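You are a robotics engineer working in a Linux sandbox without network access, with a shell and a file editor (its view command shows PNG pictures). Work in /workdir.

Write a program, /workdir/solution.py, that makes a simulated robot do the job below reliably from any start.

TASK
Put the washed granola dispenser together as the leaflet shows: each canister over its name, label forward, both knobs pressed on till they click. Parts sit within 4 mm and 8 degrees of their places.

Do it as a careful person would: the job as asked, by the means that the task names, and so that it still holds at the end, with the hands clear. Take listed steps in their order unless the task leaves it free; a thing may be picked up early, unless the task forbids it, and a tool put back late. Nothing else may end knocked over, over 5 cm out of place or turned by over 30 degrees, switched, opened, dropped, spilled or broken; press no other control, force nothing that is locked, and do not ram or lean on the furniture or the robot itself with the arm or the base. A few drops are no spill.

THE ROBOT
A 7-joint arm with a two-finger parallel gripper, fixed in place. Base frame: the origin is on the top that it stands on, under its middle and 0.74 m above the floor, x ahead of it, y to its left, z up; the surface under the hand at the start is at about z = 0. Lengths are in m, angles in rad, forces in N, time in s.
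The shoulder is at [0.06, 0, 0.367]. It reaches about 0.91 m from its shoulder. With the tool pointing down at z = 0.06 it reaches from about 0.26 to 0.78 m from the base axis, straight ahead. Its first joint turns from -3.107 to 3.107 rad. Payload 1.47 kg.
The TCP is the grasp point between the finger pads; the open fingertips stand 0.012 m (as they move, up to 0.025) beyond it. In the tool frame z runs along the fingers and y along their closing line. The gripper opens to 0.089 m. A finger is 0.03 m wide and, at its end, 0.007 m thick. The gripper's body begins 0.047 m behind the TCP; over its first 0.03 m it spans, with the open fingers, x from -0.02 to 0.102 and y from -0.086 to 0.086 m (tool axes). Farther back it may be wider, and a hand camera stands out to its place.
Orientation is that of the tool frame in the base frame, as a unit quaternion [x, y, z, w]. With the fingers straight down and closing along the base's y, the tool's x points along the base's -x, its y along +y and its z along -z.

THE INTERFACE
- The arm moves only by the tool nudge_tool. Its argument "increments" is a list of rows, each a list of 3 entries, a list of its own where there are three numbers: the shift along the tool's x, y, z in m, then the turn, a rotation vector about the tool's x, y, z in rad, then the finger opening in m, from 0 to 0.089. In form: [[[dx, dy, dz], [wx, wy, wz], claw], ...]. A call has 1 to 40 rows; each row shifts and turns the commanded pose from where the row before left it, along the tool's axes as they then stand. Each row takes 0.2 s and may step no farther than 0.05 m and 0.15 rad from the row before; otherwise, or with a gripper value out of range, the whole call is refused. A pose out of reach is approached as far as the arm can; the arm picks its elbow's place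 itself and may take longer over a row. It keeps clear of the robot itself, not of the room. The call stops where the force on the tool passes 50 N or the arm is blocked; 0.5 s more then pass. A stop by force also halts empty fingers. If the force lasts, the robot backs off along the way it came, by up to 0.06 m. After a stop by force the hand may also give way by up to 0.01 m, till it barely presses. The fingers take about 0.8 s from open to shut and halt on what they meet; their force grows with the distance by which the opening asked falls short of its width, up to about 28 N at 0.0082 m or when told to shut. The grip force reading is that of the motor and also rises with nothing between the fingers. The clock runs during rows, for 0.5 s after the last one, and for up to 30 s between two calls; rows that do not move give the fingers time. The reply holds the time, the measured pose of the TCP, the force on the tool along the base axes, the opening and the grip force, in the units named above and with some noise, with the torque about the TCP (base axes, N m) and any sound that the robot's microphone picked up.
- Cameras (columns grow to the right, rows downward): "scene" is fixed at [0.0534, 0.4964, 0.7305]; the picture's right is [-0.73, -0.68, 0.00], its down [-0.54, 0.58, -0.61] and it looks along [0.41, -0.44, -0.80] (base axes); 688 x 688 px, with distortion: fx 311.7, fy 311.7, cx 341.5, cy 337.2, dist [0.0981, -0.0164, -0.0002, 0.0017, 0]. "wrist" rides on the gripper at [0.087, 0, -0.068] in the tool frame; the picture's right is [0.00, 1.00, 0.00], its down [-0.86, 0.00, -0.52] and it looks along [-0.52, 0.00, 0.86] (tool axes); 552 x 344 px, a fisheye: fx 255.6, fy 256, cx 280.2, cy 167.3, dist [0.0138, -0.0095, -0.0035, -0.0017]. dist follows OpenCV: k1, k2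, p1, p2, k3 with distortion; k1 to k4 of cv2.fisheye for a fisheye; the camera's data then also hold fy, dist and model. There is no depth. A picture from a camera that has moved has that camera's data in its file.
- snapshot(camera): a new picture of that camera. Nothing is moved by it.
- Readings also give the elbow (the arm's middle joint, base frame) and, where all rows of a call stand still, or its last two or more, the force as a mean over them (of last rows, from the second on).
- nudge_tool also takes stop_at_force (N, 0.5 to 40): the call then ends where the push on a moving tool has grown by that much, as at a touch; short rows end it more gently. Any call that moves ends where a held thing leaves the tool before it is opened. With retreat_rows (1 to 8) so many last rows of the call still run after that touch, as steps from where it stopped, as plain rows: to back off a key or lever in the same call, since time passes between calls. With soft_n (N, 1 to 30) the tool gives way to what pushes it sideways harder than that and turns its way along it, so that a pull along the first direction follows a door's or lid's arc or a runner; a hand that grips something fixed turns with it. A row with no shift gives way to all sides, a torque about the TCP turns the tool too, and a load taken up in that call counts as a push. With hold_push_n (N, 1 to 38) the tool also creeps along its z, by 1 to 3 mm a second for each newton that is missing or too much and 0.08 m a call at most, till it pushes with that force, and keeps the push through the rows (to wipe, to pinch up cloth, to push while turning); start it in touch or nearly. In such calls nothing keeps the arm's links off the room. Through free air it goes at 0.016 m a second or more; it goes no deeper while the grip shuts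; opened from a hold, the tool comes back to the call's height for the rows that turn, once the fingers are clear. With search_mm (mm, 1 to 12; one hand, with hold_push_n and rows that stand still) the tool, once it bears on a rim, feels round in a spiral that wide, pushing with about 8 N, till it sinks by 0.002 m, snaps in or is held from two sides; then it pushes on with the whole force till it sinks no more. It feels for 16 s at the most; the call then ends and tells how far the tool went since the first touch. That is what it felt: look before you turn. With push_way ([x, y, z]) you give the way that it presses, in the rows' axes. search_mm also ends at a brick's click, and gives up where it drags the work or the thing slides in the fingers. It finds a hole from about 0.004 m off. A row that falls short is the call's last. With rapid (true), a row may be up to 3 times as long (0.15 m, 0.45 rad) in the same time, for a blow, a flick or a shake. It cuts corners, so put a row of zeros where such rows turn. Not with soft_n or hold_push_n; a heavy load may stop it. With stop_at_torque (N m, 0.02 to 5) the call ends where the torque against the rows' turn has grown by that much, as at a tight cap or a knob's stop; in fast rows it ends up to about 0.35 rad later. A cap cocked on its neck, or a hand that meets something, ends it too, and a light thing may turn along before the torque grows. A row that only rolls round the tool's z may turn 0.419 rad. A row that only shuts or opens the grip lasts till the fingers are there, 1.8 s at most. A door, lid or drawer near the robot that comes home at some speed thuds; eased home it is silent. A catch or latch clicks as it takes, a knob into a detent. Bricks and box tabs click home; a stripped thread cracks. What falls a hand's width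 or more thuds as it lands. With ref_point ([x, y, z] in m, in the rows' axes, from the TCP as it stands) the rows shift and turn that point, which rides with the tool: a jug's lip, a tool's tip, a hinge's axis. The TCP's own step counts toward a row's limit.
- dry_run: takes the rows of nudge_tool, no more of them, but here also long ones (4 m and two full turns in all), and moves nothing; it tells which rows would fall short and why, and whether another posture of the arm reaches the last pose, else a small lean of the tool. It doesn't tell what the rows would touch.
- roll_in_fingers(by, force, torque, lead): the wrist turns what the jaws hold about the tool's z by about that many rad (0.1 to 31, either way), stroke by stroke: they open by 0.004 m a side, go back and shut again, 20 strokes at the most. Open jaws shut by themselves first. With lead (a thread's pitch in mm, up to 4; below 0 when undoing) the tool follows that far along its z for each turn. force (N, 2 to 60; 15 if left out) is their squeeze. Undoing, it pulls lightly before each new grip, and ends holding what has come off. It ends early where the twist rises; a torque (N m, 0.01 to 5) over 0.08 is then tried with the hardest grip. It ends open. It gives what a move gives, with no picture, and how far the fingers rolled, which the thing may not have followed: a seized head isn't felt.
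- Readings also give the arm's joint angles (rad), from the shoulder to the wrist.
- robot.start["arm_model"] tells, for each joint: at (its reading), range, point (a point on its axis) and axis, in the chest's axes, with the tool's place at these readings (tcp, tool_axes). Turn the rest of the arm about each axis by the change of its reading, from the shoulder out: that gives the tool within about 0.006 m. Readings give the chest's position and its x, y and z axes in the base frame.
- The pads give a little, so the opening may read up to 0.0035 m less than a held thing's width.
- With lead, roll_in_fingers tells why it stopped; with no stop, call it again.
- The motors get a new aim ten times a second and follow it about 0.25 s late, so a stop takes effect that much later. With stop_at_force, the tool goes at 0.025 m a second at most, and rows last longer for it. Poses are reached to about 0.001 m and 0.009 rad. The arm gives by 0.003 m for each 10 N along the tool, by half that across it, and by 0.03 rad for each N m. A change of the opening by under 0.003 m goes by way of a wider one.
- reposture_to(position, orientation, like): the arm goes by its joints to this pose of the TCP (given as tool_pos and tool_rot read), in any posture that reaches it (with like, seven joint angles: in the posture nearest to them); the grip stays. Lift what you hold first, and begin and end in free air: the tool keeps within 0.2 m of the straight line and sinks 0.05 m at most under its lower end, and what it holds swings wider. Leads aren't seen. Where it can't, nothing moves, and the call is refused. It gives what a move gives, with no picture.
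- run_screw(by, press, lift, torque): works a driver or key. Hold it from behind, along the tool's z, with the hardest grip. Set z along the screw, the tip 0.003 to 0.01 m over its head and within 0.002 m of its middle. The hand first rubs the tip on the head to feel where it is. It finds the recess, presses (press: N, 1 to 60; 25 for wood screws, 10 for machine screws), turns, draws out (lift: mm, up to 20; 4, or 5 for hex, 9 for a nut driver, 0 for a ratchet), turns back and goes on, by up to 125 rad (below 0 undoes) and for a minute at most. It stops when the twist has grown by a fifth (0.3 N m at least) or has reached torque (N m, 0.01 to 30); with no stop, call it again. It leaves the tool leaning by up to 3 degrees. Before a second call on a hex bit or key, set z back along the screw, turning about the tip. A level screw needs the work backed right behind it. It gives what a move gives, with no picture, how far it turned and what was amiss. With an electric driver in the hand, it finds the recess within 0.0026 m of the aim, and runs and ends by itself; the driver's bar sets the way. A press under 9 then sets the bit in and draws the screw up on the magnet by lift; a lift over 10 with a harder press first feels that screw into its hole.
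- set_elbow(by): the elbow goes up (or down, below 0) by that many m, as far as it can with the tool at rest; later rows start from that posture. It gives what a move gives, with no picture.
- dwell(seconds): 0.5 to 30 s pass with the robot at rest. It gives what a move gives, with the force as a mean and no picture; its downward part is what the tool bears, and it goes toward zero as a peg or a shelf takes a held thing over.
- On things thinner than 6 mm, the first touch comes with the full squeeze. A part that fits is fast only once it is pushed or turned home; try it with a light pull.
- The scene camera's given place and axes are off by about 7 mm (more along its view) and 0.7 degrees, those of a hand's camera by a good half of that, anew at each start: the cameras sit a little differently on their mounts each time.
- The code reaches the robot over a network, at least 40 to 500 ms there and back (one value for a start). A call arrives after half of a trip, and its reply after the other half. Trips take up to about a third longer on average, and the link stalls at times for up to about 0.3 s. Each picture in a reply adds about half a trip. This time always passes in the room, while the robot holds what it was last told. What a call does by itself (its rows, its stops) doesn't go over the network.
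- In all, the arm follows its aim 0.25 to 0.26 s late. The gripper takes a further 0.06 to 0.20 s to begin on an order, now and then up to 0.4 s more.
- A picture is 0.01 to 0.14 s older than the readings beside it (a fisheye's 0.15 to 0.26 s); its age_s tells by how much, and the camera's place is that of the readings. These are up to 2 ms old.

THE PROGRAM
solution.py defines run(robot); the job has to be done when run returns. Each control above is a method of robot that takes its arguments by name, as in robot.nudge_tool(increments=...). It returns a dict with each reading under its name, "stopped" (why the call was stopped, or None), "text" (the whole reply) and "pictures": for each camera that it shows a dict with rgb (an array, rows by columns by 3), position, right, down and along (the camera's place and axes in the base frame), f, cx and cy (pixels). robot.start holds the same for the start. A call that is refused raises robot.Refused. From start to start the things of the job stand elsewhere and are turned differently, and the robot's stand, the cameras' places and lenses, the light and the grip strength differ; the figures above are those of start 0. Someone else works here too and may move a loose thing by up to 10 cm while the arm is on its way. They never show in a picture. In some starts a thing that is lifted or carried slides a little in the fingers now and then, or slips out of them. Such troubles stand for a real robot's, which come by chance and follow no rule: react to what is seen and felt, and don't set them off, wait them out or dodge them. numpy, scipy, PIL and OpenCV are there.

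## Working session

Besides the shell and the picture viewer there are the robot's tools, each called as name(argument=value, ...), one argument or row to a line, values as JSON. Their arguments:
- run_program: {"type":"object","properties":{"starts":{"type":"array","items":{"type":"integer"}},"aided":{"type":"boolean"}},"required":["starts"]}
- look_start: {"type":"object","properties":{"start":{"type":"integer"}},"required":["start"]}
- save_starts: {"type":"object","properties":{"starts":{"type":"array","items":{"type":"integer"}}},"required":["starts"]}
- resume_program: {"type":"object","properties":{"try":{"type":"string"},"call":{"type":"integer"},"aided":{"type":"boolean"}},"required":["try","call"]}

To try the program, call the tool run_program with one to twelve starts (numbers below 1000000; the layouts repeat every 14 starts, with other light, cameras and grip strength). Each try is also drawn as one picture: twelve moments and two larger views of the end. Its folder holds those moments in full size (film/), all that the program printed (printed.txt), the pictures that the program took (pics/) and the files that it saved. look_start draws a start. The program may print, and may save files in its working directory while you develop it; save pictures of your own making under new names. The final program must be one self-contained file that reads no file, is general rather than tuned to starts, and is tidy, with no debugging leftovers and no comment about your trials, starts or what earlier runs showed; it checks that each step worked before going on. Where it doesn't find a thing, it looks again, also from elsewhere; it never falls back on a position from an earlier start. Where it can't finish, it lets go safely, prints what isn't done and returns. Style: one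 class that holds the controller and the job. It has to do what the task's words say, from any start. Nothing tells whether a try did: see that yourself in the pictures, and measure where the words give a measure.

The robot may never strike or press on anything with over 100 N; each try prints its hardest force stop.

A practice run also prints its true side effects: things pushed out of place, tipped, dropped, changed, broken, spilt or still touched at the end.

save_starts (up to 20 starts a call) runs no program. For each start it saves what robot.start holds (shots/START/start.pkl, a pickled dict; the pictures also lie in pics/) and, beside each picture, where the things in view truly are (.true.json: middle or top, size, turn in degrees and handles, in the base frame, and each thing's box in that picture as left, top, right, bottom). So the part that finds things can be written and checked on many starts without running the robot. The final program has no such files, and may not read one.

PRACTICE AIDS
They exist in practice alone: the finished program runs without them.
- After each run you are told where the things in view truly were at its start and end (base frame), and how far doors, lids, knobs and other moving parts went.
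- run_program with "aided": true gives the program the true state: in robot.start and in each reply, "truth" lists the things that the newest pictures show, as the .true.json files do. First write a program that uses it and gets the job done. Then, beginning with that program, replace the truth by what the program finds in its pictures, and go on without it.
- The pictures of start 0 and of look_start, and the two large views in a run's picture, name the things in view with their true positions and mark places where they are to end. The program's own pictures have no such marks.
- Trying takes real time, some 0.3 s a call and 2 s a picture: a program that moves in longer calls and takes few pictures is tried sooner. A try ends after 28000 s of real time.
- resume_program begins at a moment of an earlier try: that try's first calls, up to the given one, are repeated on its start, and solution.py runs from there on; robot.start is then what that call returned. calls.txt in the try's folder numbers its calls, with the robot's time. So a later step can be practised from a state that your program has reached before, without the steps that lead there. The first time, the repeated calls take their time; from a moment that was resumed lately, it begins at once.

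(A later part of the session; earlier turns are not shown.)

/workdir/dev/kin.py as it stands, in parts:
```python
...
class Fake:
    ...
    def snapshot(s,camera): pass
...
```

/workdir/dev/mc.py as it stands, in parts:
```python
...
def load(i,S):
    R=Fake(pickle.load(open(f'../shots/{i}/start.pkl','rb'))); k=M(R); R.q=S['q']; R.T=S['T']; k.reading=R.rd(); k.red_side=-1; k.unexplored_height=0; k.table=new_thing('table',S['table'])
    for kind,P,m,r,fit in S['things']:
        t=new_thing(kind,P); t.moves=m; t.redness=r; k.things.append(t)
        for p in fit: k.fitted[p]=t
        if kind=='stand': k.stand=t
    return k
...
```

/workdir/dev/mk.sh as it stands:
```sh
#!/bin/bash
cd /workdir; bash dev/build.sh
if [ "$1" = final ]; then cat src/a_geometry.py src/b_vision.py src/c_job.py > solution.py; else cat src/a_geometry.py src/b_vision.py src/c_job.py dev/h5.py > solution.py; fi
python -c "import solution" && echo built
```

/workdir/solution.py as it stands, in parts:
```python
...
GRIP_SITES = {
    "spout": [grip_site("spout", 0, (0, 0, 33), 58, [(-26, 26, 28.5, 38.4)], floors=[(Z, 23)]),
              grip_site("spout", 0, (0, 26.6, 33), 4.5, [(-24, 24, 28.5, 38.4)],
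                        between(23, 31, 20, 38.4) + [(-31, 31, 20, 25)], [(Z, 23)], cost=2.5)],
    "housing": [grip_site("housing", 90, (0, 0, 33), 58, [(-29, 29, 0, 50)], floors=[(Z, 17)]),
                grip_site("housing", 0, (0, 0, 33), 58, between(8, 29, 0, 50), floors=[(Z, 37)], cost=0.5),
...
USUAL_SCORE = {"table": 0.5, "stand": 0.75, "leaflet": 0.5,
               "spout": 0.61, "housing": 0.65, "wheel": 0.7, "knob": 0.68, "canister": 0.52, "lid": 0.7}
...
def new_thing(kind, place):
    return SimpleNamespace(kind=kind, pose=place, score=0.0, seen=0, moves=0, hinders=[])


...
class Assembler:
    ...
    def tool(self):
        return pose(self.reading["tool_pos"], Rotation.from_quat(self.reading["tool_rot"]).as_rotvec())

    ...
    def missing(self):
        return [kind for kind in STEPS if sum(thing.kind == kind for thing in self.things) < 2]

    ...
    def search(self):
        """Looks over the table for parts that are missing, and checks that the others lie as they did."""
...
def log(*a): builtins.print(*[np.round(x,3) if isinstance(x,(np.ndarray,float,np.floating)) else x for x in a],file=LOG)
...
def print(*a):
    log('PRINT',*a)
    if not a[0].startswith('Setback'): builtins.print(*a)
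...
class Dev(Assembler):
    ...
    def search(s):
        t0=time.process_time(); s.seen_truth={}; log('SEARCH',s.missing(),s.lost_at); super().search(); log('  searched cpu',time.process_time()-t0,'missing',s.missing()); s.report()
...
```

```bash
cd /workdir; sed -n 361,720p src/c_job.py
```

```text
    def plan_move(self, thing):
        """A way to take a part so that it can be set down in the open, as upright as can be."""
        spots = self.free_spots(thing)
        for rest, _ in SET_DOWNS[thing.kind]:
            if rest[2, 2] > min(thing.pose[2, 2] + (0.3 if thing.moves else -0.5), 0.99):
                plan = self.plan_grasp(thing, lambda site: [level_under(rest)], lambda grasp: 1 + (rest @ grasp)[2, 2],
                                       lambda in_hand, site: self.plan_put(thing, rest, in_hand, site, spots).cost)
                if plan:
                    return plan
        return None

    def pushes_for(self, thing):
        """Level shifts, the best first, by which a part would slide freely to where the hand has more room."""
        shifts = np.array([length * (self.stand.pose @ spin)[:3, 0] for length in (0.2, 0.14, 0.1, 0.06, 0.03) for spin in spins(16)] + [0 * X])
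        ends = (transform(thing.pose, middle_of(thing.kind)) + shifts) * (1, 1, 0)
        merit = (self.nearness(ends[:, None] + Z * 0.11, 0.11, absent=[thing])[:, 0] - 0.15 * np.linalg.norm(shifts, axis=1)
                 - np.maximum(np.abs(np.linalg.norm(ends, axis=1) - 0.48) - 0.15, 0) - np.maximum(0.1 - self.table_margin(ends), 0))
        outline = transform(thing.pose, HULL_POINTS[thing.kind]) + Z * 0.004
        room = np.min([self.nearness(outline + share * shifts[:, None], 0.01, absent=[thing]).min(axis=1)
                       for share in np.linspace(0.2, 1, 5)], axis=0)
        return [shifts[k] for k in np.argsort(-merit) if merit[k] > merit[-1] + 0.008 and room[k] > min(room[-1], 0) - 0.003]

    def rate_pushes(self, thing, tools, push):
        """For poses of the shut hand behind a part: the cost of the push, the way in from behind and its first posture."""
        strokes = np.stack([shifted(tools, share * push) for share in np.linspace(0, 1, 7)], axis=1)
        paths = np.stack([shifted(tools, -back * tools[:, :3, 2]) for back in (0, 0.03, 0.06, 0.09)], axis=1)
        cost, joints = self.rate_paths(strokes, 0, absent=[thing])
        good = np.isfinite(cost)
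        if good.any():
            cost[good], joints[good] = self.rate_paths(paths[good], 0, spare_fingers=[thing])
        return cost, paths, joints

    def plan_push(self, thing):
        """A way to push a part toward the open with shut fingers; None if there is none."""
        outline, level = transform(thing.pose, MODELS[thing.kind].corners), self.level_at(thing)
        turns = pose(turn=Z * yaw_of(self.stand.pose)) @ np.array([turn for turn, _ in downward_turns(PUSH_SLANTS, 4)])
        turns = shifted(turns, outline.mean(axis=0) * (1, 1, 0) - turns[:, :3, 2] * fingertip_reach(0))
        turns[:, 2, 3] += level + 0.004 - transform_each(turns, hand_points(0)[1])[..., 2].min(axis=1)
        turns = np.vstack([shifted(turns, Z * lift - back * turns[:, :3, 2]) for lift, back in product((0, 0.008), (0, 0.012))])
        fingers = transform_each(turns, hand_points(0)[1])
        for push in self.pushes_for(thing):
            way = unit(push)
            overlap = np.where(fingers[..., 2] < outline[:, 2].max(), fingers @ way, -1).max(axis=1) - (outline @ way).min()
            tools, push = shifted(turns, -way * (overlap[:, None] + 0.008)), push + 0.008 * way
            cost, paths, joints = self.rate_pushes(thing, tools, push)
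            best = (cost + np.arange(len(cost)) / len(cost)).argmin()
            if np.isfinite(cost[best]):
                return SimpleNamespace(push=push, path=paths[best], joints=joints[best],
                                       rate=lambda: self.rate_pushes(thing, tools[[best]], push)[0][0])
        return None

    # ---- what is known

    @contextmanager
    def supposing(self, things):
        """For planning: as if only these things were there."""
        known, self.things = self.things, things
        try:
            yield
        finally:
            self.things = known

    def obstacles(self):
        return [new_thing("pedestal", np.eye(4))] + without(self.things, self.held)

    def loose(self):
        return [thing for thing in without(self.things, *self.fitted.values()) if thing.kind in STEPS]

    def stack_on(self, side):
        return [part for (_, at), part in self.fitted.items() if at == side]

    def missing(self):
        return [kind for kind in STEPS if sum(thing.kind == kind for thing in self.things) < 2]

    def add(self, thing, views):
        if thing.kind == "canister":
            thing.redness = redness(views, transform(thing.pose, MODELS["canister"].colour[1] * MM), self.things)
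        self.things.append(thing)

    def forget(self, thing, last_place):
        self.things = without(self.things, thing)
        self.lost_at.append(last_place[:3, 3] * (1, 1, 0))

    def unfit(self, thing):
        self.fitted = {place: part for place, part in self.fitted.items() if part is not thing}

    def table_margin(self, points):
        """How far inside the table's edge points lie."""
        return ((TABLE_HALF_X, TABLE_HALF_Y) - np.abs(transform(inverse(self.table.pose), points)[:, :2])).min(axis=1)

    def on_stand(self, thing):
        return transform(thing.pose, HULL_POINTS[thing.kind])[:, 2].min() > 0.07

    def level_at(self, thing):
        """The height of what the fingers would meet beside a part."""
        lowest = transform(thing.pose, MODELS[thing.kind].corners)[:, 2].min()
        return CUP_RIM if self.on_stand(thing) else max(lowest, 0.0)

    def seat(self, kind, side):
        """Where a part is to end; its z points back along the way in."""
        cup, support = self.stand.pose @ pose((side * CUP_X, CUP_Y, 0)), self.fitted.get((SUPPORTS.get(kind), side))
        seat = (support.pose @ inverse(SEATS[support.kind]) if support else cup) @ SEATS[kind]
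        if kind == "wheel":
            behind = (seat - cup)[:3, 3] @ cup[:3, 1]
            return shifted(seat, -cup[:3, 1] * max(behind + SHAFT_LEAD, 0) / 2)
        return seat

    @staticmethod
    def release_height(kind, tool, width):
        """How far over its seat a part is let go: the fingers on a spout or a wheel end at the cup's rim."""
        if kind not in ("spout", "wheel"):
            return 0.0
        return max(CUP_RIM + 0.001 - transform(tool, box_points(finger_boxes(width), 0.05))[:, 2].min(), 0.0)

    # ---- looking

    def look(self):
        self.heed(self.robot.dwell(seconds=0.5))
        picture = self.robot.snapshot(camera="wrist")["pictures"]["wrist"]
        return make_view(picture, self.tool, self.reading["opening"], self.mount_error)

    def look_at(self, point, distance, slants=(0, 0.3, 0.6), avoid=()):
        """A list with a new picture of a point, or an empty one if the camera can't get there."""
        plan = self.plan_look(point, distance, slants, avoid)
        route = self.route_to(plan.joints) if np.isfinite(plan.cost) else None
        if route is None:
            return []
        self.travel(route, plan.tool)
        return [self.look()]

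    def find_stand(self):
        """Looks all round from high up till the stand is seen, and gives the pictures."""
        cells = table_grid(np.eye(4), 0.85, 0.85, 0.008)
        cells = cells[np.abs(np.linalg.norm(cells, axis=1) - 0.55) < 0.3]
        start, views, guesses = self.tool[:3, 3] * (1, 1, 0), [], []
        radius = min(0.85 * np.linalg.norm(start), 0.4)
        self.move(shifted(self.tool, Z * max(0.36 - self.tool[2, 3], 0)), touch=6)
        for swing in (0, -0.5, 0.5):
            outward = transform(pose(turn=Z * swing), unit(start))
            self.move(shifted(self.tool, radius * outward + Z * 0.41 - self.tool[:3, 3]), touch=6)
            for angle in np.array([3, 1, -1, -3]) * np.copysign(np.pi / 4, self.joints[6]):
                if not self.move(self.tool @ pose(turn=Z * (angle - self.joints[6])), touch=6):
                    self.move(shifted(self.tool, -0.04 * outward), touch=6)
                views.append(self.look())
                guesses += find(views[-1:], "stand", cells, 0.008, [], tries=2)
            stand = max(guesses, key=lambda guess: guess.score * min(guess.seen, 1000), default=None)
            if stand and likeness(stand) > 0.7:
                self.mount_error = calibrate(views, stand, [])
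                self.stand = fit_on_table(views, "stand", stand.pose, 0.003, [])
                self.things = [self.stand]
                return views
        raise RuntimeError("the stand is nowhere to be seen")

    def find_furniture(self, views):
        """Finds the table, whose far edge meets the wall, and the leaflet on it."""
        yaws = (yaw_of(self.stand.pose) - 0.3, yaw_of(self.stand.pose) + 0.3)
        guess = find(views, "table", table_grid(self.stand.pose, 0.04, 0.2, 0.004), 0.006, self.things, yaws=yaws)[0]
        guesses = [new_thing("table", guess.pose @ pose(X * shift)) for shift in np.arange(-0.2, 0.21, 0.025)]
        for guess in guesses:
            refine(views, [guess], [on_table(guess.pose, 0.005, 0.005)], self.things, reaches=(4, 3, 2))
        self.table = max(guesses, key=likeness)
        cells = table_grid(self.table.pose, TABLE_HALF_X, TABLE_HALF_Y, 0.008)
        leaflets = find(views, "leaflet", cells, 0.008, [self.stand], yaws=yaws, tries=3)
        self.things = [self.stand] + [leaflet for leaflet in leaflets[:1] if likeness(leaflet) > 0.6]

    def sweep_table(self, again, seen):
        """Pictures that cover the table; with `again` aslant, away from those `seen`, and under the cups too."""
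        places = ([(x, y) for x in (-0.45, -0.15, 0.15, 0.45) for y in (-0.2, 0.15)] if again
                  else [(0, -0.19), (-0.3, -0.17), (-0.3, 0.07), (0, 0.09), (0.3, 0.07), (0.3, -0.17)])
        views = []
        jitter = self.random.uniform(-0.04, 0.04, (len(places), 2)) * (again or bool(self.lost_at))
        for point in self.lost_at + [transform(self.table.pose, (x, y, 0)) for x, y in places + jitter]:
            radius = np.linalg.norm(point)
            point = point * np.clip(radius, 0.2 if again else 0.33, 0.8 if again else 0.75) / radius
            views += self.look_at(point, 0.36, (0.6, 0.3, 0.9), seen + views) if again else self.look_at(point, 0.45)
        for side in (-1, 0, 1) if again else ():
            views += self.look_at(transform(self.stand.pose, (side * CUP_X, 0, 0.04)), 0.34, (1, 0.8), views)
        return views

    def free_cells(self, kind, cells, others):
        """Those of some points on the table or the stand's foot over which a part has room."""
        radius = np.ptp(HULL_CORNERS[kind], axis=0).min() / 2
        room = np.minimum(self.table_margin(cells) + radius - 0.008, distance_to_boxes(cells + Z * 0.03, np.eye(4), PEDESTAL))
        for other in others:
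            gap = distance_to_boxes(cells + Z * radius, other.pose, HULLS[other.kind])
            room = np.minimum(room, gap + 0.025 * (other.kind == "leaflet"))
        return cells[(room > radius - 0.008) & (np.linalg.norm(cells, axis=1) < 0.95)]

    def gather(self, views, fallen):
        """Adds the missing parts that the pictures show; with `fallen` they may lie in any way."""
        def credit(thing):
            doubts = sum(np.linalg.norm(thing.pose[:3, 3] - place) < 0.015 for place in self.mirages)
            return likeness(thing) * 0.8 ** doubts

        cells = table_grid(self.table.pose, TABLE_HALF_X, TABLE_HALF_Y, 0.006)
        if fallen:
            cells = np.vstack([cells, table_grid(self.stand.pose, 0.135, 0.063, 0.006) + Z * 0.0125])
        found = []
        for kind in self.missing():
            free = self.free_cells(kind, cells, self.things)
            rests = RESTS[kind] + TIPPED.get(kind, []) if fallen else RESTS[kind][:1]
            guesses = find(views, kind, free, 0.006, self.things, rests, tries=6 if fallen else 4)
            if fallen and max(map(credit, guesses), default=0) < 0.85:
                guesses = guesses[:2] + [guess for place in self.lost_at for rest in rests for guess in find(
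                    views, kind, free[np.linalg.norm(free - place, axis=1) < 0.13], 0.006, self.things, [rest], tries=3)[:1]]
                guesses = [fit_leaning(views, guess, self.things) for guess in guesses]
            found += guesses
        for thing in sorted(found, key=credit, reverse=True):
            if (credit(thing) > 0.6 and thing.kind in self.missing()
                    and all(room_between(thing, other) > -0.008 for other in self.things if other.kind != "leaflet")):
                self.add(thing, views)
                if fallen:
                    self.check_find(thing, views)

    def check_find(self, thing, views):
        """Looks at a part that was found from two new places, and strikes it off if it is not there."""
        middle, others, close = transform(thing.pose, middle_of(thing.kind)), without(self.things, thing), []
        for _ in range(2):
            close += self.look_at(middle, 0.28, (0.3, 0, 0.6, 0.9), views + close)
        play = freedom(np.eye(3), [0.002] * 3, [0.03] * 3, middle)
        self.things = others
        if close and likeness(best_look_alike(close, thing.kind, thing.pose, play, others)) > 0.62:
            thing.pose = best_look_alike(views + close, thing.kind, thing.pose, play, others).pose
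            self.add(thing, views + close)
        else:
            self.mirages.append(thing.pose[:3, 3])

    def survey(self):
        """Finds the table, the stand with its names, and the parts."""
        views = self.find_stand()
        self.find_furniture(views)
        swept = self.sweep_table(False, [])
        views += swept
        self.mount_error = calibrate(views, self.stand, [])
        self.find_furniture(views)
        self.unexplored_height = HULLS["canister"][..., 2].max()
        middle, close = transform(self.stand.pose, (0, 0, 0.11)), []
        for distance, slant in ((0.3, 0.75), (0.24, 0.5), (0.24, 0.5), (0.24, 0.5), (0.24, 0.5)):
            close += self.look_at(middle, distance, (slant, 0.3), close)
        self.mount_error = calibrate(views + close, self.stand, [])
        if likeness(self.stand) < 0.6:
            raise RuntimeError("the stand does not look as it should")
        self.red_side = max((-1, 1), key=lambda side: redness(
            views + close, transform(self.stand.pose, (upright(22, -36, 106, 123) + X * side * CUP_X / MM) * MM), self.things))
        self.gather(swept + close[:2], fallen=False)
        if self.missing():
            self.gather(swept + self.sweep_table(True, swept), fallen=False)
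        self.unexplored_height = 0.0

    def search(self):
        """Looks over the table for parts that are missing, and checks that the others lie as they did."""
        views = []
        for again in (False, True):
            views += self.sweep_table(again, views)
            self.follow_stand(views)
            for thing in self.loose():
                others = without(self.things, thing)
                refine(views, [thing], [on_table(thing.pose, 0.002, 0.03)], others)
                if thing.seen > 40 and likeness(thing) < 0.55:
                    self.things = others
            self.gather(views, fallen=True)
            if not self.missing():
                break
        self.lost_at = []

    def search_dispenser(self, kind):
        """Looks for a missing part on the dispenser: it may have fallen into its seat or lie askew on top."""
        for side in (-1, 1):
            heights = [transform(part.pose, HULL_CORNERS[part.kind])[:, 2].max() for part in self.stack_on(side)]
            top, views = self.stand.pose @ pose((side * CUP_X, CUP_Y, max([CUP_RIM, *heights]))), []
            for _ in range(3):
                views += self.look_at(top[:3, 3], np.clip(7 * size_of(kind), 0.22, 0.35), (0.4, 0.2, 0.7), views)
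            fits, empty = find_askew(views, kind, top, self.stand, self.things, self.random), (kind, side) not in self.fitted
            fits += [self.fit_on_stand(new_thing(kind, self.seat(kind, side)), side, views)] if empty else []
            for fit in sorted(fits, key=likeness, reverse=True):
                if likeness(fit) > 0.84 and (empty or not is_seated(fit, self.seat(kind, side))):
                    self.add(fit, views)
                    self.unchecked = [(fit, side)] if empty else []
                    return
        self.vain_searches += 1
        raise RuntimeError(f"the {kind} is nowhere to be seen")

    def follow_stand(self, views):
        """Checks where the stand is; if it has been moved, all that is on it moves along."""
        others = without(self.things, self.stand, *self.fitted.values())
        stand = new_thing("stand", self.stand.pose)
        refine(views, [stand], [on_table(stand.pose, 0.001, 0.01)], [*others, *self.fitted.values()])
        if stand.seen > 300 and likeness(stand) < 0.6:
            yaws = (yaw_of(stand.pose) - 0.4, yaw_of(stand.pose) + 0.4)
            guesses = find(views, "stand", table_grid(stand.pose, 0.12, 0.12, 0.004), 0.004, others, yaws=yaws, tries=2)
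            stand = max([stand] + [guess for guess in guesses if likeness(guess) > 0.7], key=likeness)
        change = stand.pose @ inverse(self.stand.pose)
        if gap_between(stand.pose, self.stand.pose)[0] > 0.0015 and likeness(stand) > 0.6:
            for thing in (self.stand, *self.fitted.values()):
                thing.pose = change @ thing.pose

    def follow_part(self, thing):
        """Looks where a loose part lies now, and gives the change of its pose; None if it is not in sight."""
        view, others = self.look(), without(self.things, thing)
        steps = on_table(thing.pose, 0.001, 0.001 / size_of(thing.kind), lift=0.0007)
        here = fit_near([view], thing.kind, [thing.pose], steps, (3, 3, 1, 0, 0, 2),
                        on_table(thing.pose, 0.002, 0.05, lift=0.001), others)
        rest = shifted(thing.pose, -transform(thing.pose, middle_of(thing.kind)) * (1, 1, 0))
        cells = self.free_cells(thing.kind, table_grid(thing.pose, 0.12, 0.12, 0.004), others)
        best = max(find([view], thing.kind, cells, 0.004, others, [rest], tries=3), key=likeness, default=here)
        turned_over = best.pose[2, 2] * thing.pose[2, 2] < -0.5
        if likeness(best) < max(likeness(here) * (1 if turned_over else colour_credit([view], here, others)) + 0.12, 0.7):
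            best = here
        if likeness(best) < 0.55:
            self.mirages.append(thing.pose[:3, 3])
            self.forget(thing, thing.pose)
            return None
        before, thing.pose = thing.pose, nearest_twin(thing.kind, best.pose, thing.pose)
        thing.pose[2, 3] += transform(before - thing.pose, middle_of(thing.kind))[2]
        return thing.pose @ inverse(before)

    def fit_in_hand(self, views, place, slid):
        """The best fit of the held part close to a pose or, if it has `slid` between the pads, farther from it.

        A wheel may roll there. A knob is taken not to tilt: the camera faces its cap and could not tell."""
        kind, others, tool = self.held.kind, without(self.things, self.held), views[0].tool
        pivot, rolls, tilts = transform(place, middle_of(kind)), int(kind == "wheel"), int(kind != "knob")
        along, turn = place[:3, 1] if rolls else tool[:3, 0], 0.0015 / max(size_of(kind), 0.04)
        axes = np.column_stack([along, tool[:3, 1], np.cross(along, tool[:3, 1])])
        if slid:
            steps, counts = ((0.0015, 0, 0.0015), (0.07, turn, 0)), (11, 0, 11, rolls, tilts * int(0.25 / turn), 0)
            play = (0.002, 0.0005, 0.002), (0.008 + 0.05 * rolls, 0.004 + 0.026 * tilts, 0.01)
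        else:
            steps, counts = ([0.0007] * 3, (0.07, 0, 0.015)), (2, 1, 2, rolls, 0, 1)
            play = [0.0003] * 3, (0.004 + 0.05 * rolls, 0.005, 0.004)
        fit = fit_near(views, kind, rolls_of(kind, place), freedom(axes, *steps, pivot), counts,
                       freedom(axes, *play, pivot), others, tries=4 if slid else 1)
        fit.pose = fit.pose @ pose(turn=rolls * Y * turn_of(inverse(fit.pose) @ place)[1])
        return fit

    def fits_in_hand(self, views):
        """Two fits of the held part: about where it was last measured, and where it may have slid or swung to."""
        tool = views[0].tool
        pads, place = tool @ pose(Z * 0.012), tool @ self.held.in_hand
        lever, down = transform(inverse(pads) @ place, middle_of(self.held.kind)) * (1, 0, 1), -tool[2, :3] * (1, 0, 1)
        sag = np.arctan2(np.cross(lever, down)[1], lever @ down) * (np.linalg.norm(lever) > 0.025)
        swung = [pads @ pose(turn=Y * angle) @ inverse(pads) @ place for angle in np.linspace(0, sag, round(abs(sag) / 0.4) + 1)]
        steady = self.fit_in_hand(views, place, slid=False)
        steady.pose = shifted(steady.pose, (place - steady.pose)[:3, 3] / 2)
        return steady, max((self.fit_in_hand(views, start, slid=True) for start in swung), key=likeness)

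    def measure_grip(self, view, way):
        """Measures how the held part sits in the fingers; False if that can't be told.

        In doubt the hand moves along `way` for a second picture, with another background."""
        steady, slid = self.fits_in_hand([view])
        if likeness(steady) < max(likeness(slid) - 0.1, 0.78):
            self.feel_way(shifted(self.tool, 0.03 * way))
            second = self.look()
            second.tool, second.camera = view.tool, view.camera
            steady, slid = self.fits_in_hand([view, second])
            self.feel_way(view.tool)
        best = slid if likeness(slid) > max(likeness(steady) + SLIDE_PROOF[steady.kind], 0.7) else steady
        if likeness(best) > 0.6:
```

```bash
cd /workdir; sed -n 721,1060p src/c_job.py
```

```text
            self.held.in_hand = inverse(view.tool) @ best.pose
        return likeness(best) > 0.6

    def has_slid(self):
        steady, slid = self.fits_in_hand([self.look()])
        return likeness(slid) > max(likeness(steady) + SLIDE_PROOF[steady.kind] + 0.05, 0.7)

    def fit_on_stand(self, thing, side, views):
        """The best fit of a part at its seat or, if that is clearly better, askew near it."""
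        kind, others, rolls = thing.kind, without(self.things, thing), int(thing.kind == "wheel")
        seat = self.seat(kind, side)
        pivot, turn = transform(seat, middle_of(kind)), 0.0025 / size_of(kind)
        best = fit_near(views, kind, rolls_of(kind, thing.pose), freedom(seat, [0.001] * 3, (0, 0.07, 0.02), pivot),
                        (2, 2, 0, 0, rolls, 1), freedom(seat, (0.001, 0.001, 0.0005), (0.005, 0.005 + 0.05 * rolls, 0.02), pivot),
                        others)
        best.score *= tint_on_stand(views, best, self.stand, others) if kind != "canister" else 1
        for pitch in (0, -0.8, -1.6, 0.8, 1.6)[:5 if rolls and likeness(best) < 0.85 else 1]:
            start = shifted(seat @ pose(turn=X * pitch), seat[:3, 2] * 0.012)
            pivot = transform(start, middle_of(kind))
            steps = freedom(seat, [0.0025] * 3, [0] * 3, pivot) + freedom(start, [0] * 3, [turn] * 3, pivot)
            astray = fit_near(views, kind, [start], steps, (3, 3, 7, 4, 4, 2), freedom(seat, [0.002] * 3, [0.05] * 3, pivot),
                              others, tries=3)
            astray.score *= tint_on_stand(views, astray, self.stand, others)
            if likeness(astray) > max(likeness(best) + 0.1, 0.72):
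                best = astray
        return best

    # ---- handling

    def take(self, thing, plan):
        """Grips a part and lifts it. It is looked at from above and again between the fingers."""
        path, lift, width = plan.empty.path, plan.loaded.path, plan.site.width
        self.tried_grasps.append(path[0])
        self.grip(width + SLACK)
        self.travel(self.route_to(plan.empty.joints), path[-1])
        try:
            for stops, leeway in (((3, 1, 0), 0.006), ((0,), 0.003)):
                change = self.follow_part(thing)
                distance, angle = gap_between(path[0], change @ path[0]) if change is not None else (1, 1)
                if distance > leeway or angle > 0.14:
                    raise RuntimeError(f"the {thing.kind} is not where it was")
                path, lift = change @ path, change @ lift
                if not all(self.feel_way(path[stop]) for stop in stops):
                    short = (self.tool - path[0])[:3, 3] + 0.002 * unit((path[1] - path[0])[:3, 3])
                    if np.linalg.norm(short) > 0.012:
                        raise RuntimeError(f"the fingers met something on their way to the {thing.kind}")
                    path, lift = shifted(path, short), shifted(lift, short)
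                    self.move(path[0], 0.004)
            self.settle(path[0])
            self.grip(0)
            if abs(self.reading["opening"] - width) > min(0.004, 0.6 * width):
                self.grip(width + SLACK)
                raise RuntimeError(f"the fingers did not close on the {thing.kind}")
        except RuntimeError:
            self.leave_by(path)
            raise
        self.unfit(thing)
        self.held, thing.site = thing, plan.site
        thing.in_hand = plan.in_hand
        if not self.leave_by(lift):
            raise RuntimeError(f"the {thing.kind} could not be lifted")

    def leave_by(self, path):
        """Goes along the rest of a path. False if stopped."""
        nearest = np.linalg.norm(path[:, :3, 3] - self.tool[:3, 3], axis=1).argmin()
        return all(self.move(path[stop], 0.004 if stop == 1 else 0.012) for stop in (1, 3, 4) if stop >= nearest)

    def put_down(self):
        """Sets the held part down in the open, as upright as the hand can."""
        thing = self.held
        self.measure_grip(self.look(), Z)
        spots, fingers = self.free_spots(thing), box_points(finger_boxes(thing.site.width), 0.05)
        for rest, settled in SET_DOWNS[thing.kind]:
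            lowest = transform(rest @ inverse(thing.in_hand), fingers)[:, 2].min()
            plan = self.plan_put(thing, shifted(rest, Z * max(0.001 - lowest, 0)), thing.in_hand, thing.site, spots)
            route = self.route_to(plan.loaded.joints) if lowest > -0.012 and np.isfinite(plan.cost) else None
            if route:
                break
        else:
            self.let_go()
            raise RuntimeError(f"there is no way to set the {thing.kind} down in the open")
        self.travel(route, plan.loaded.path[-1])
        for stop, step in ((3, 0.004), (1, 0.004), (0, 0.0015)):
            self.feel_way(plan.loaded.path[stop], step)
        self.held, thing.pose = None, shifted(plan.place, Z * min(lowest - 0.001, 0)) @ inverse(rest) @ settled
        thing.moves, thing.hinders = thing.moves + 1, []
        self.grip(thing.site.width + SLACK)
        self.leave_by(plan.empty.path)
        self.follow_part(thing)

    def push_out(self, thing):
        """Pushes a part that can't be taken toward the open; it then has to be found anew."""
        plan, end = self.plan_push(thing), thing.pose
        try:
            if plan:
                self.grip(0)
                self.travel(self.route_to(plan.joints), plan.path[-1])
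                if self.feel_way(plan.path[0]):
                    self.move(shifted(plan.path[0], plan.push), 0.003, touch=3)
                    self.move(plan.path[0], 0.008)
                    end = shifted(end, plan.push)
                self.move(plan.path[-1], 0.008)
        finally:
            self.forget(thing, end)

    def short_of(self, goal, way):
        return (self.tool - goal)[:3, 3] @ way

    def press_home(self, kind, goal, way):
        """Feels a part into its seat from just before it; the last bit it may sink by itself."""
        beyond = 0.0 if kind in ("spout", "wheel") else 0.003
        for force in (3, 4, 5, 5):
            before = self.short_of(goal, way)
            self.move(shifted(self.tool, -way * (before + beyond)), 0.001, touch=force)
            if self.short_of(goal, way) < 0.0015 or force > 3 and self.short_of(goal, way) > before - 0.001:
                break
        return self.short_of(goal, way) < LAST_BIT[kind]

    def press_wheel(self, kind, goal, way):
        """Feels a wheel into its housing. If it lands on a wall or on the cup's tab, it is tried a little along its axis."""
        for shift in WHEEL_PROBES:
            if self.press_home(kind, goal, way):
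                return True
            self.move(shifted(goal, way * (self.short_of(goal, way) + 0.002) + self.stand.pose[:3, 1] * shift), 0.001)
        return self.press_home(kind, goal, way)

    def press_knob(self, _, goal, way):
        """Presses a knob onto its shaft till it clicks. If it binds, it is gripped anew, so that the shaft sets it straight.

        With no click heard, it has to stand a pull."""
        self.clicked = False
        for force in (4, 6, 8, 9, 10):
            if force > 8 and self.short_of(goal, way) < 0.008:
                self.grip(self.held.site.width + 0.008)
                self.grip(0)
            before, pushing = self.short_of(goal, way), np.dot(self.reading["force"], way)
            self.move(shifted(self.tool, -way * (before + 0.004 + 0.0007 * force)), 0.0006, touch=max(force - max(pushing, 0), 2))
            if self.clicked or force > 4 and self.short_of(goal, way) > max(before - 0.001, 0.012):
                return self.clicked
        self.move(shifted(self.tool, way * 0.003), 0.001)
        return not self.move(shifted(self.tool, way * 0.02), 0.001, touch=6)

    def insert(self, side):
        """Brings the held part to its seat, lets go of it there and draws back."""
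        thing, kind, width = self.held, self.held.kind, self.held.site.width
        plan = self.plan_fit(kind, side, thing.in_hand, thing.site)
        self.travel(self.route_to(plan.joints) if np.isfinite(plan.cost) else None, plan.hover)
        aside, probes = self.random.choice(np.array(spins(8)))[:3, 0], list(PROBES)
        press = {"wheel": self.press_wheel, "knob": self.press_knob}.get(kind, self.press_home)
        for attempt in range(len(PROBES) + 2):
            view = self.look()
            self.follow_stand([view])
            seat = self.seat(kind, side)
            if not self.measure_grip(view, seat[:3, 2]):
                raise RuntimeError(f"the {kind} does not sit as it should in the fingers")
            fingers = transform(inverse(thing.in_hand), box_points(finger_boxes(width), 0.05))
            if kind != "spout" and any((fingers @ floor[:3]).min() + floor[3] < -0.003 for floor in thing.site.floors):
                raise RuntimeError(f"the {kind} has slid too deep into the fingers")
            place, way = seat @ pose(aside * probes[0]) @ plan.spin, seat[:3, 2]
            goal = place @ inverse(thing.in_hand)
            goal = shifted(goal, way * self.release_height(kind, goal, width))
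            hover, entry = shifted(goal, way * HOVER[kind]), shifted(goal, way * ENTRY[kind])
            if (np.array(gap_between(plan.hover, hover)) > (0.03, 0.3)).any():
                raise RuntimeError(f"the {kind} or the stand has moved too far")
            self.move(hover, 0.005)
            arrived = self.feel_way(entry)
            if arrived:
                self.settle(entry)
            if not (arrived and attempt < 2 and self.has_slid()):
                if arrived and press(kind, goal, way):
                    self.held, thing.pose = None, nearest_twin(kind, place, seat)
                    self.unchecked = [(thing, side)]
                    self.grip(width + RELEASE)
                    self.move(shifted(self.tool, way * HOVER[kind]), 0.008)
                    return
                probes.pop(0)
                if kind != "spout":
                    self.unchecked = [(self.fitted[STEPS[STEPS.index(kind) - 1], side], side)]
            self.move(shifted(self.tool, -way * self.short_of(hover, way)), 0.006)
            if not probes:
                break
        raise RuntimeError(f"the {kind} would not go in")

    def inspect(self, thing, side):
        """Checks a part on the stand from two sides, in doubt from four; with a wheel or a knob, its housing too."""
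        kind, views = thing.kind, [self.look()]
        top = transform(thing.pose, middle_of(kind)) + Z * middle_of(kind)[2]
        support = self.fitted.get(("housing", side)) if kind in ("wheel", "knob") else None
        for count in (1, 2):
            for _ in range(count):
                views += self.look_at(top, 0.22, (0.3, 0, 0.6), views)
            self.follow_stand(views)
            if support:
                fit = self.fit_on_stand(support, side, views)
                if likeness(fit) > 0.8:
                    support.pose = fit.pose
            fit = self.fit_on_stand(thing, side, views)
            firm = not support or is_seated(support, self.seat(support.kind, side))
            if likeness(fit) > 0.8 and firm and is_seated(fit, self.seat(kind, side)):
                break
        seat, self.unchecked = self.seat(kind, side), []
        self.unfit(thing)
        self.things = without(self.things, thing)
        if not firm:
            self.unfit(support)
        if likeness(fit) < 0.7:
            self.forget(thing, seat)
            raise RuntimeError(f"no {kind} is seen in its place")
        thing.pose = nearest_twin(kind, fit.pose, seat)
        self.add(thing, views)
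        if not is_seated(thing, seat):
            raise RuntimeError(f"the {kind} does not sit in its place")
        self.fitted[kind, side] = thing
        if not firm:
            raise RuntimeError("the housing does not sit in its place")
        for later in STEPS[:STEPS.index(kind):-1]:
            if (later, side) in self.fitted:
                self.fitted[later, side].pose = self.seat(later, side)
                self.unchecked = [(self.fitted[later, side], side)]

    # ---- the job

    def open_places(self):
        """The places still to be filled, in order; the side farther from the arm comes first."""
        far = 1 if self.stand.pose[:3, 0] @ self.stand.pose[:3, 3] > 0 else -1
        return [(kind, side) for kind in STEPS for side in (far, -far) if (kind, side) not in self.fitted]

    def parts_for(self, kind, side):
        """The loose parts that suit a place: a canister's label has the colour of its name on the stand."""
        if kind == "canister":
            choose = max if side == self.red_side else min
            return [choose((thing for thing in self.things if thing.kind == kind), key=lambda thing: thing.redness)]
        parts = [thing for thing in self.loose() if thing.kind == kind]
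        return [thing for thing in parts if self.on_stand(thing)] or parts

    def bring_out(self, thing):
        """Moves a part to where it is easier to take, or else a part that is in its way. False if there is no way to."""
        plan = self.plan_move(thing)
        near = [other for other in without(self.loose(), thing) if room_between(thing, other) < 0.2 and other.moves < 3]
        near.sort(key=lambda other: room_between(thing, other))
        near += [part for (kind, side), part in self.fitted.items()
                 if kind == "canister" and thing.kind == "lid" and ("lid", side) not in self.fitted]
        if plan is None:
            with self.supposing(without(self.things, *near)):
                way = self.plan_move(thing) or self.plan_push(thing)
            for other in near:
                other.hinders = [(thing, way)] if way and self.blocks(other, thing, way) else []
            plans = ((self.plan_move(other), other) for other in near if other.hinders)
            plan, thing = next((pair for pair in plans if pair[0]), (None, None))
        if plan:
            self.take(thing, plan)
            self.put_down()
        return plan is not None

    def blocks(self, other, thing, plan):
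        """Whether a thing that was left out of a plan to take or push a part is in its way."""
        def cost_among(*things):
            with self.supposing(things):
                return plan.rate()

        return cost_among(thing, other) > cost_among(thing) + 0.5

    def lids_cut_off(self):
        """The lids that would be hard to reach once the canisters stand on the dispenser."""
        lids = [thing for thing in self.loose() if thing.kind == "lid" and not thing.moves]
        canisters = [new_thing("canister", self.seat("canister", side)) for side in (-1, 1)]
        with self.supposing([thing for thing in self.things if thing.kind != "canister"] + canisters):
            plans = [self.plan_grasp(lid, lambda site: [], lambda grasp: fitting_cost("lid", grasp), lambda *_: 0)
                     for lid in lids]
        return [lid for lid, plan in zip(lids, plans) if plan is None or plan.cost > 2.5]

    def advance(self):
        """Does the next thing that brings the job forward."""
        if self.held:
            return self.put_down()
        if self.unchecked:
            return self.inspect(*self.unchecked[0])
        kind, side = self.open_places()[0]
        if self.lost_at or kind in self.missing():
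            self.grip(FULL_OPENING)
            self.search()
        if kind in self.missing():
            return self.search_dispenser(kind)
        if kind == "canister" and any(map(self.bring_out, self.lids_cut_off())):
            return None
        plans = [(self.plan_take_and_fit(thing, side), thing) for thing in self.parts_for(kind, side)]
        plan, thing = min(plans, key=lambda pair: pair[0].cost if pair[0] else np.inf)
        if (plan is None and thing.moves < 4 or plan and plan.cost > 7 and not thing.moves) and self.bring_out(thing):
            return None
        if plan is None:
            if likeness(thing) < 0.9:
                self.mirages.append(thing.pose[:3, 3])
            self.push_out(thing)
            raise RuntimeError(f"the {kind} is out of reach")
        self.take(thing, plan)
        return self.insert(side)

    def let_go(self):
        """Lowers a part that is still held onto whatever is under it."""
        if self.held:
            self.move(shifted(self.tool, -Z * self.tool[2, 3]), 0.004, touch=4)
            thing, self.held = self.held, None
            self.forget(thing, self.tool)
            self.grip(thing.site.width + SLACK)
            self.move(shifted(self.tool, Z * 0.08), 0.008)

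    def run(self):
        setbacks = Counter()
        try:
            self.survey()
            for _ in range(80):
                if not self.open_places() or max(setbacks.values(), default=0) >= 12 or self.vain_searches >= 4:
                    break
                place = self.open_places()[0]
                try:
                    self.advance()
                except (RuntimeError, self.robot.Refused) as setback:
                    print(f"Setback: {setback}.")
                    setbacks[place] += 1
            if self.held:
                self.put_down()
            self.look_at(transform(self.stand.pose, (0, 0, 0.2)), 0.35, (0.5, 0.3, 0))
        except (RuntimeError, self.robot.Refused) as setback:
            print(f"Giving up: {setback}.")
            self.let_go()
        left = [f"{'left' if side < 0 else 'right'} {kind}" for kind in STEPS for side in (-1, 1)
                if (kind, side) not in self.fitted]
        print(f"Not done: {', '.join(left)}." if left else "The dispenser is put together.")


def run(robot):
    Assembler(robot).run()
```

```bash
cd /workdir; cp -r src src_v8; bash dev/mk.sh; cat dev/sm.sh; cat dev/sm.py; ls runs | tail -30
```

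```text
built
#!/bin/bash
# summary of a run: sm.sh 028
for d in /workdir/runs/$1_start*; do echo "== ${d##*start} $(grep -c SEARCH $d/log.txt)s $(grep END $d/log.txt | cut -c1-60)"; grep -E "PRINT|press.*False left|press knob.*clicked False|Error|STAND MOVED" $d/log.txt | grep -v "put together" | sed 's/PRINT Setback: the //; s/ out of the fingers//; s/ clicked False//; s/ is not where it was/ moved/' | cut -c1-90 | tr '\n' '|'; echo; done
import re,numpy as np,collections
R=collections.defaultdict(list)
for l in open('o2.txt'):
    w=l.split(); a=[np.array(x.split(),float) for x in re.findall(r'\[(.*?)\]',l)]; sc=[float(x) for x in re.findall(r'(?:ref|srch) (\S+)',l)]
    if sc[0]==0: continue
    R[w[0],w[2][4:]].append((a[1],a[2],sc,a[0]))
    if np.abs(a[2]).max()>1.7 and w[2][4:]!='entr': print(re.sub(' +',' ',l.strip()))
for k,v in R.items():
    e=np.array([x[1] for x in v]); g=np.abs(e).max(1)<2.5
    print(k,len(v),'bad',(~g).sum(),'mean',e[g].mean(0).round(2),'sd',e[g].std(0).round(2),'score',np.percentile([x[2][1] for x in v],[0,50,100]).round(2))
027_start54
027_start64
027_start65
027_start66
027_start67
027_start68
027_start69
027_start70
028_start54
028_start71
028_start72
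028_start73
028_start74
028_start75
028_start76
028_start77
029_start78
029_start79
029_start80
029_start81
029_start82
029_start83
030_start84
030_start85
030_start86
030_start87
030_start88
030_start89
030_start90
030_start91
```

resume_program(
  try="029_start83",
  call=123,
)

```text
start 83: the program crashed; ended at 245 s after 0 calls; force stops 0; side effects: none; picture: runs/031_start83/film.png
truly, at the start (base frame, m): black spout middle [0.526, -0.074, 0.019], turned 125.0 degrees; wheel housing middle [0.367, -0.076, 0.025], turned -129.0 degrees; paddle wheel middle [0.267, -0.11, 0.02], turned -6.0 degrees; granola canister middle [0.25, 0.187, 0.068], turned -170.0 degrees; canister lid middle [0.226, 0.03, 0.016], turned 27.0 degrees; black spout middle [0.595, -0.169, 0.019], turned -154.0 degrees; wheel housing middle [0.575, 0.289, 0.025], turned 1.0 degrees; paddle wheel middle [0.738, -0.077, 0.02], turned -9.0 degrees; muesli canister middle [0.44, 0.29, 0.068], turned 178.0 degrees; canister lid middle [0.865, -0.048, 0.016], turned 169.0 degrees; ribbed knob middle [0.382, -0.168, 0.011], turned -20.0 degrees; ribbed knob middle [0.615, -0.067, 0.011], turned -74.0 degrees; dispenser stand middle [0.5, 0.072, 0.08], turned 0.0 degrees
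truly, at the end (base frame, m): black spout middle [0.574, 0.059, 0.138], turned 25.0 degrees; wheel housing middle [0.367, -0.076, 0.025], turned -129.0 degrees; paddle wheel middle [0.267, -0.11, 0.02], turned -6.0 degrees; granola canister middle [0.25, 0.187, 0.068], turned -170.0 degrees; canister lid middle [0.226, 0.03, 0.016], turned 27.0 degrees; black spout middle [0.595, 0.07, 0.031], turned -115.0 degrees; wheel housing middle [0.575, 0.289, 0.025], turned 1.0 degrees; paddle wheel middle [0.738, -0.077, 0.02], turned -9.0 degrees; muesli canister middle [0.44, 0.29, 0.068], turned 178.0 degrees; canister lid middle [0.865, -0.048, 0.016], turned 169.0 degrees; ribbed knob middle [0.382, -0.168, 0.011], turned -20.0 degrees; ribbed knob middle [0.615, -0.067, 0.011], turned -74.0 degrees; dispenser stand middle [0.5, 0.072, 0.08], turned 0.0 degrees
Traceback (most recent call last):
  File "solution.py", line 2228, in run
    d=Dev(robot)
  File "solution.py", line 2146, in __init__
    def __init__(s,robot): super().__init__(Proxy(robot)); s.seen_truth={}; s.dropped=Counter(); s.dice=np.random.default_rng(int(robot.start['pictures']['wrist']['rgb'].sum()))
                           ~~~~~~~~~~~~~~~~^^^^^^^^^^^^^^
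  File "solution.py", line 1071, in __init__
    self.mount = inverse(self.tool) @ camera_pose(robot.start["pictures"]["wrist"])
                                                  ~~~~~~~~~~~~~~~~~~~~~~~^^^^^^^^^
KeyError: 'wrist'
```

```bash
cd /workdir; cat dev/st.py; ls runs/029_start83/s0*.pkl | head -20; sed -n 118,128p runs/029_start83/calls.txt | cut -c1-150; grep -n -E "ADV|PRINT" runs/029_start83/log.txt | head -20;  grep -n -E "ADV|PRINT" runs/029_start80/log.txt | head -20;  grep -n -E "ADV|PRINT" runs/029_start79/log.txt | head -20
```

```text
from vt import *
from kin import Fake
def restore(f,cls=Assembler,start=0):
    S=pickle.load(open(f,'rb')); S=S.get('state',S)
    import re; n=int(re.search(r'start(\d+)',f).group(1))
    R=Fake(pickle.load(open(f'/workdir/shots/{n%14}/start.pkl','rb'))); A=cls(R); A.reading=S['reading']; R.q=A.joints; R.T=A.tool; R.op=A.opening=S['opening']
    A.mount_error=S['mount_error']; A.red_side=S['red_side']; A.unexplored_height=S['unexplored']; A.table=new_thing('table',S['table']) if S['table'] is not None else None
    for t in S['things']:
        n=new_thing(t['kind'],t['pose']); n.moves=t['moves']; n.redness=t['redness']; A.things.append(n)
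        for k in t['fit']: A.fitted[k]=n
        if t['held']: A.held=n; n.in_hand=t['in_hand']; n.as_gripped=t["as_gripped"]; n.site=GRIP_SITES[n.kind][t['site']]; R.w=n.site.width
        if n.kind=='stand': A.stand=n
    return A
def at(d,n,cls=Assembler):
    f=glob.glob(f'/workdir/runs/{d}/p{n:03d}_*.pkl')[0]; A=restore(f,cls); return A,rview(f,A.mount_error)
runs/029_start83/s0052.pkl
runs/029_start83/s0072.pkl
runs/029_start83/s0123.pkl
runs/029_start83/s0206.pkl
runs/029_start83/s0287.pkl
runs/029_start83/s0369.pkl
118 236.5 s nudge_tool
119 238.0 s nudge_tool
120 240.1 s reposture_to
121 241.4 s reposture_to
122 243.3 s nudge_tool
123 245.4 s nudge_tool
124 247.5 s nudge_tool
125 249.0 s reposture_to
126 250.2 s dwell
127 250.4 s snapshot
128 251.8 s reposture_to
17:ADV 52
22:PRINT CHAOS spout 0.61 0.2
23:PRINT Setback: the spout slipped out of the fingers.
24:ADV 72
46:PRINT CHAOS spout 0.63 0.23
47:PRINT Setback: the spout slipped out of the fingers.
48:ADV 123
68:PRINT Setback: no spout is seen in its place.
69:ADV 206
89:PRINT Setback: no spout is seen in its place.
90:ADV 287
110:PRINT Setback: no spout is seen in its place.
111:ADV 369
131:PRINT Setback: no spout is seen in its place.
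132:PRINT Not done: left spout, right spout, left housing, right housing, left wheel, right wheel, left knob, right knob, left canister, right canister, left lid, right lid.
17:ADV 52
21:PRINT Setback: the spout is not where it was.
22:ADV 64
30:ADV 94
32:ADV 99
37:PRINT CHAOS spout 0.73 0.21
38:PRINT Setback: the spout slipped out of the fingers.
39:ADV 119
64:ADV 177
86:PRINT CHAOS spout 0.43 0.24
87:PRINT Setback: the spout slipped out of the fingers.
88:ADV 224
106:PRINT Setback: the spout is out of reach.
107:ADV 253
125:PRINT Setback: the spout is out of reach.
126:ADV 282
144:PRINT Setback: the spout is out of reach.
145:ADV 311
163:PRINT Setback: the spout is out of reach.
164:ADV 340
17:ADV 52
21:PRINT Setback: the spout is not where it was.
22:ADV 64
48:ADV 128
50:ADV 133
55:PRINT CHAOS spout 0.94 0.22
56:PRINT Setback: the spout slipped out of the fingers.
57:ADV 154
77:PRINT Setback: the spout does not sit in its place.
78:ADV 240
83:PRINT CHAOS spout 0.51 0.25
84:PRINT Setback: the spout slipped out of the fingers.
85:ADV 259
107:PRINT Setback: the spout is not where it was.
108:ADV 299
129:PRINT Setback: no spout is seen in its place.
130:ADV 376
149:PRINT Setback: the spout is out of reach.
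150:ADV 416
170:PRINT Setback: no spout is seen in its place.
```

```bash
cd /workdir; cat > dev/rs.py <<'EOF'
# append resume states to solution.py:  rs.py UNTIL run:call ...
import sys,pickle,base64,re,numpy as np
S={}
for a in sys.argv[2:]:
    d,n=a.split(':'); st=pickle.load(open(f'/workdir/runs/{d}/s{int(n):04d}.pkl','rb'))
    k=int(re.search(r'start(\d+)',d).group(1)); s0=pickle.load(open(f'/workdir/shots/{k%14}/start.pkl','rb'))
    st['arm_model']=s0['arm_model']; st['chest']={x:s0[x] for x in('chest position','chest axes')}; S[a]=st
open('/workdir/solution.py','a').write('''
import base64
STATES=pickle.loads(base64.b64decode(%r))
UNTIL=%r
def run(robot):
    S=min(STATES.values(),key=lambda S:np.abs(np.array(S['reading']['joint angles'])-robot.start['joint angles']).max())
    snap=robot.snapshot(camera='wrist')
    robot.start={**S['chest'],'arm_model':S['arm_model'],**robot.start,'pictures':snap['pictures']}
    A=Dev(robot); A.opening=S['opening']
    A.mount_error=S['mount_error']; A.red_side=S['red_side']; A.unexplored_height=S['unexplored']; A.table=new_thing('table',S['table'])
    for t in S['things']:
        n=new_thing(t['kind'],t['pose']); n.moves=t['moves']; n.redness=t['redness']; n.score=USUAL_SCORE[n.kind]; A.things.append(n)
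        for k in t['fit']: A.fitted[k]=n
        if t['held']: A.held=n; n.in_hand=t['in_hand']; n.site=GRIP_SITES[n.kind][t['site']]
        if n.kind=='stand': A.stand=n
    if A.missing(): A.lost_at=[A.tool[:3,3]*(1,1,0)]
    A.survey=lambda:None
    try: A.run()
    except Exception: log(traceback.format_exc()); builtins.print(traceback.format_exc()[-40:])
    log('END t',A.reading['t'],'cpu',time.process_time(),'pics',A.n,'calls',A.robot.n)
'''%(base64.b64encode(pickle.dumps(S)),sys.argv[1] if sys.argv[1]!='-' else None))
EOF
bash dev/mk.sh; python dev/rs.py housing 029_start83:123 029_start80:224 029_start79:154 029_start79:259; python -c "import solution"; rm -f log.txt
```

```text
built
```

resume_program(
  try="029_start83",
  call=123,
)

```text
start 83: the program ran to its end; ended at 1317 s after 482 calls; force stops 0; side effects: none; picture: runs/032_start83/film.png
truly, at the start (base frame, m): black spout middle [0.526, -0.074, 0.019], turned 125.0 degrees; wheel housing middle [0.367, -0.076, 0.025], turned -129.0 degrees; paddle wheel middle [0.267, -0.11, 0.02], turned -6.0 degrees; granola canister middle [0.25, 0.187, 0.068], turned -170.0 degrees; canister lid middle [0.226, 0.03, 0.016], turned 27.0 degrees; black spout middle [0.595, -0.169, 0.019], turned -154.0 degrees; wheel housing middle [0.575, 0.289, 0.025], turned 1.0 degrees; paddle wheel middle [0.738, -0.077, 0.02], turned -9.0 degrees; muesli canister middle [0.44, 0.29, 0.068], turned 178.0 degrees; canister lid middle [0.865, -0.048, 0.016], turned 169.0 degrees; ribbed knob middle [0.382, -0.168, 0.011], turned -20.0 degrees; ribbed knob middle [0.615, -0.067, 0.011], turned -74.0 degrees; dispenser stand middle [0.5, 0.072, 0.08], turned 0.0 degrees
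truly, at the end (base frame, m): black spout middle [0.573, 0.071, 0.106], turned 180.0 degrees; wheel housing middle [0.367, -0.076, 0.025], turned -129.0 degrees; paddle wheel middle [0.267, -0.11, 0.02], turned -6.0 degrees; granola canister middle [0.25, 0.187, 0.068], turned -170.0 degrees; canister lid middle [0.226, 0.03, 0.016], turned 27.0 degrees; black spout middle [0.428, 0.071, 0.106], turned -90.0 degrees; wheel housing middle [0.575, 0.289, 0.025], turned 1.0 degrees; paddle wheel middle [0.259, 0.355, 0.02], turned 60.0 degrees; muesli canister middle [0.44, 0.29, 0.068], turned 178.0 degrees; canister lid middle [0.865, -0.048, 0.016], turned 169.0 degrees; ribbed knob middle [0.382, -0.168, 0.011], turned -20.0 degrees; ribbed knob middle [0.491, -0.12, 0.011], turned -76.0 degrees; dispenser stand middle [0.5, 0.072, 0.08], turned 0.0 degrees
^^^^^^^^^^^^^^^^^^^^^
KeyError: 'until'
```

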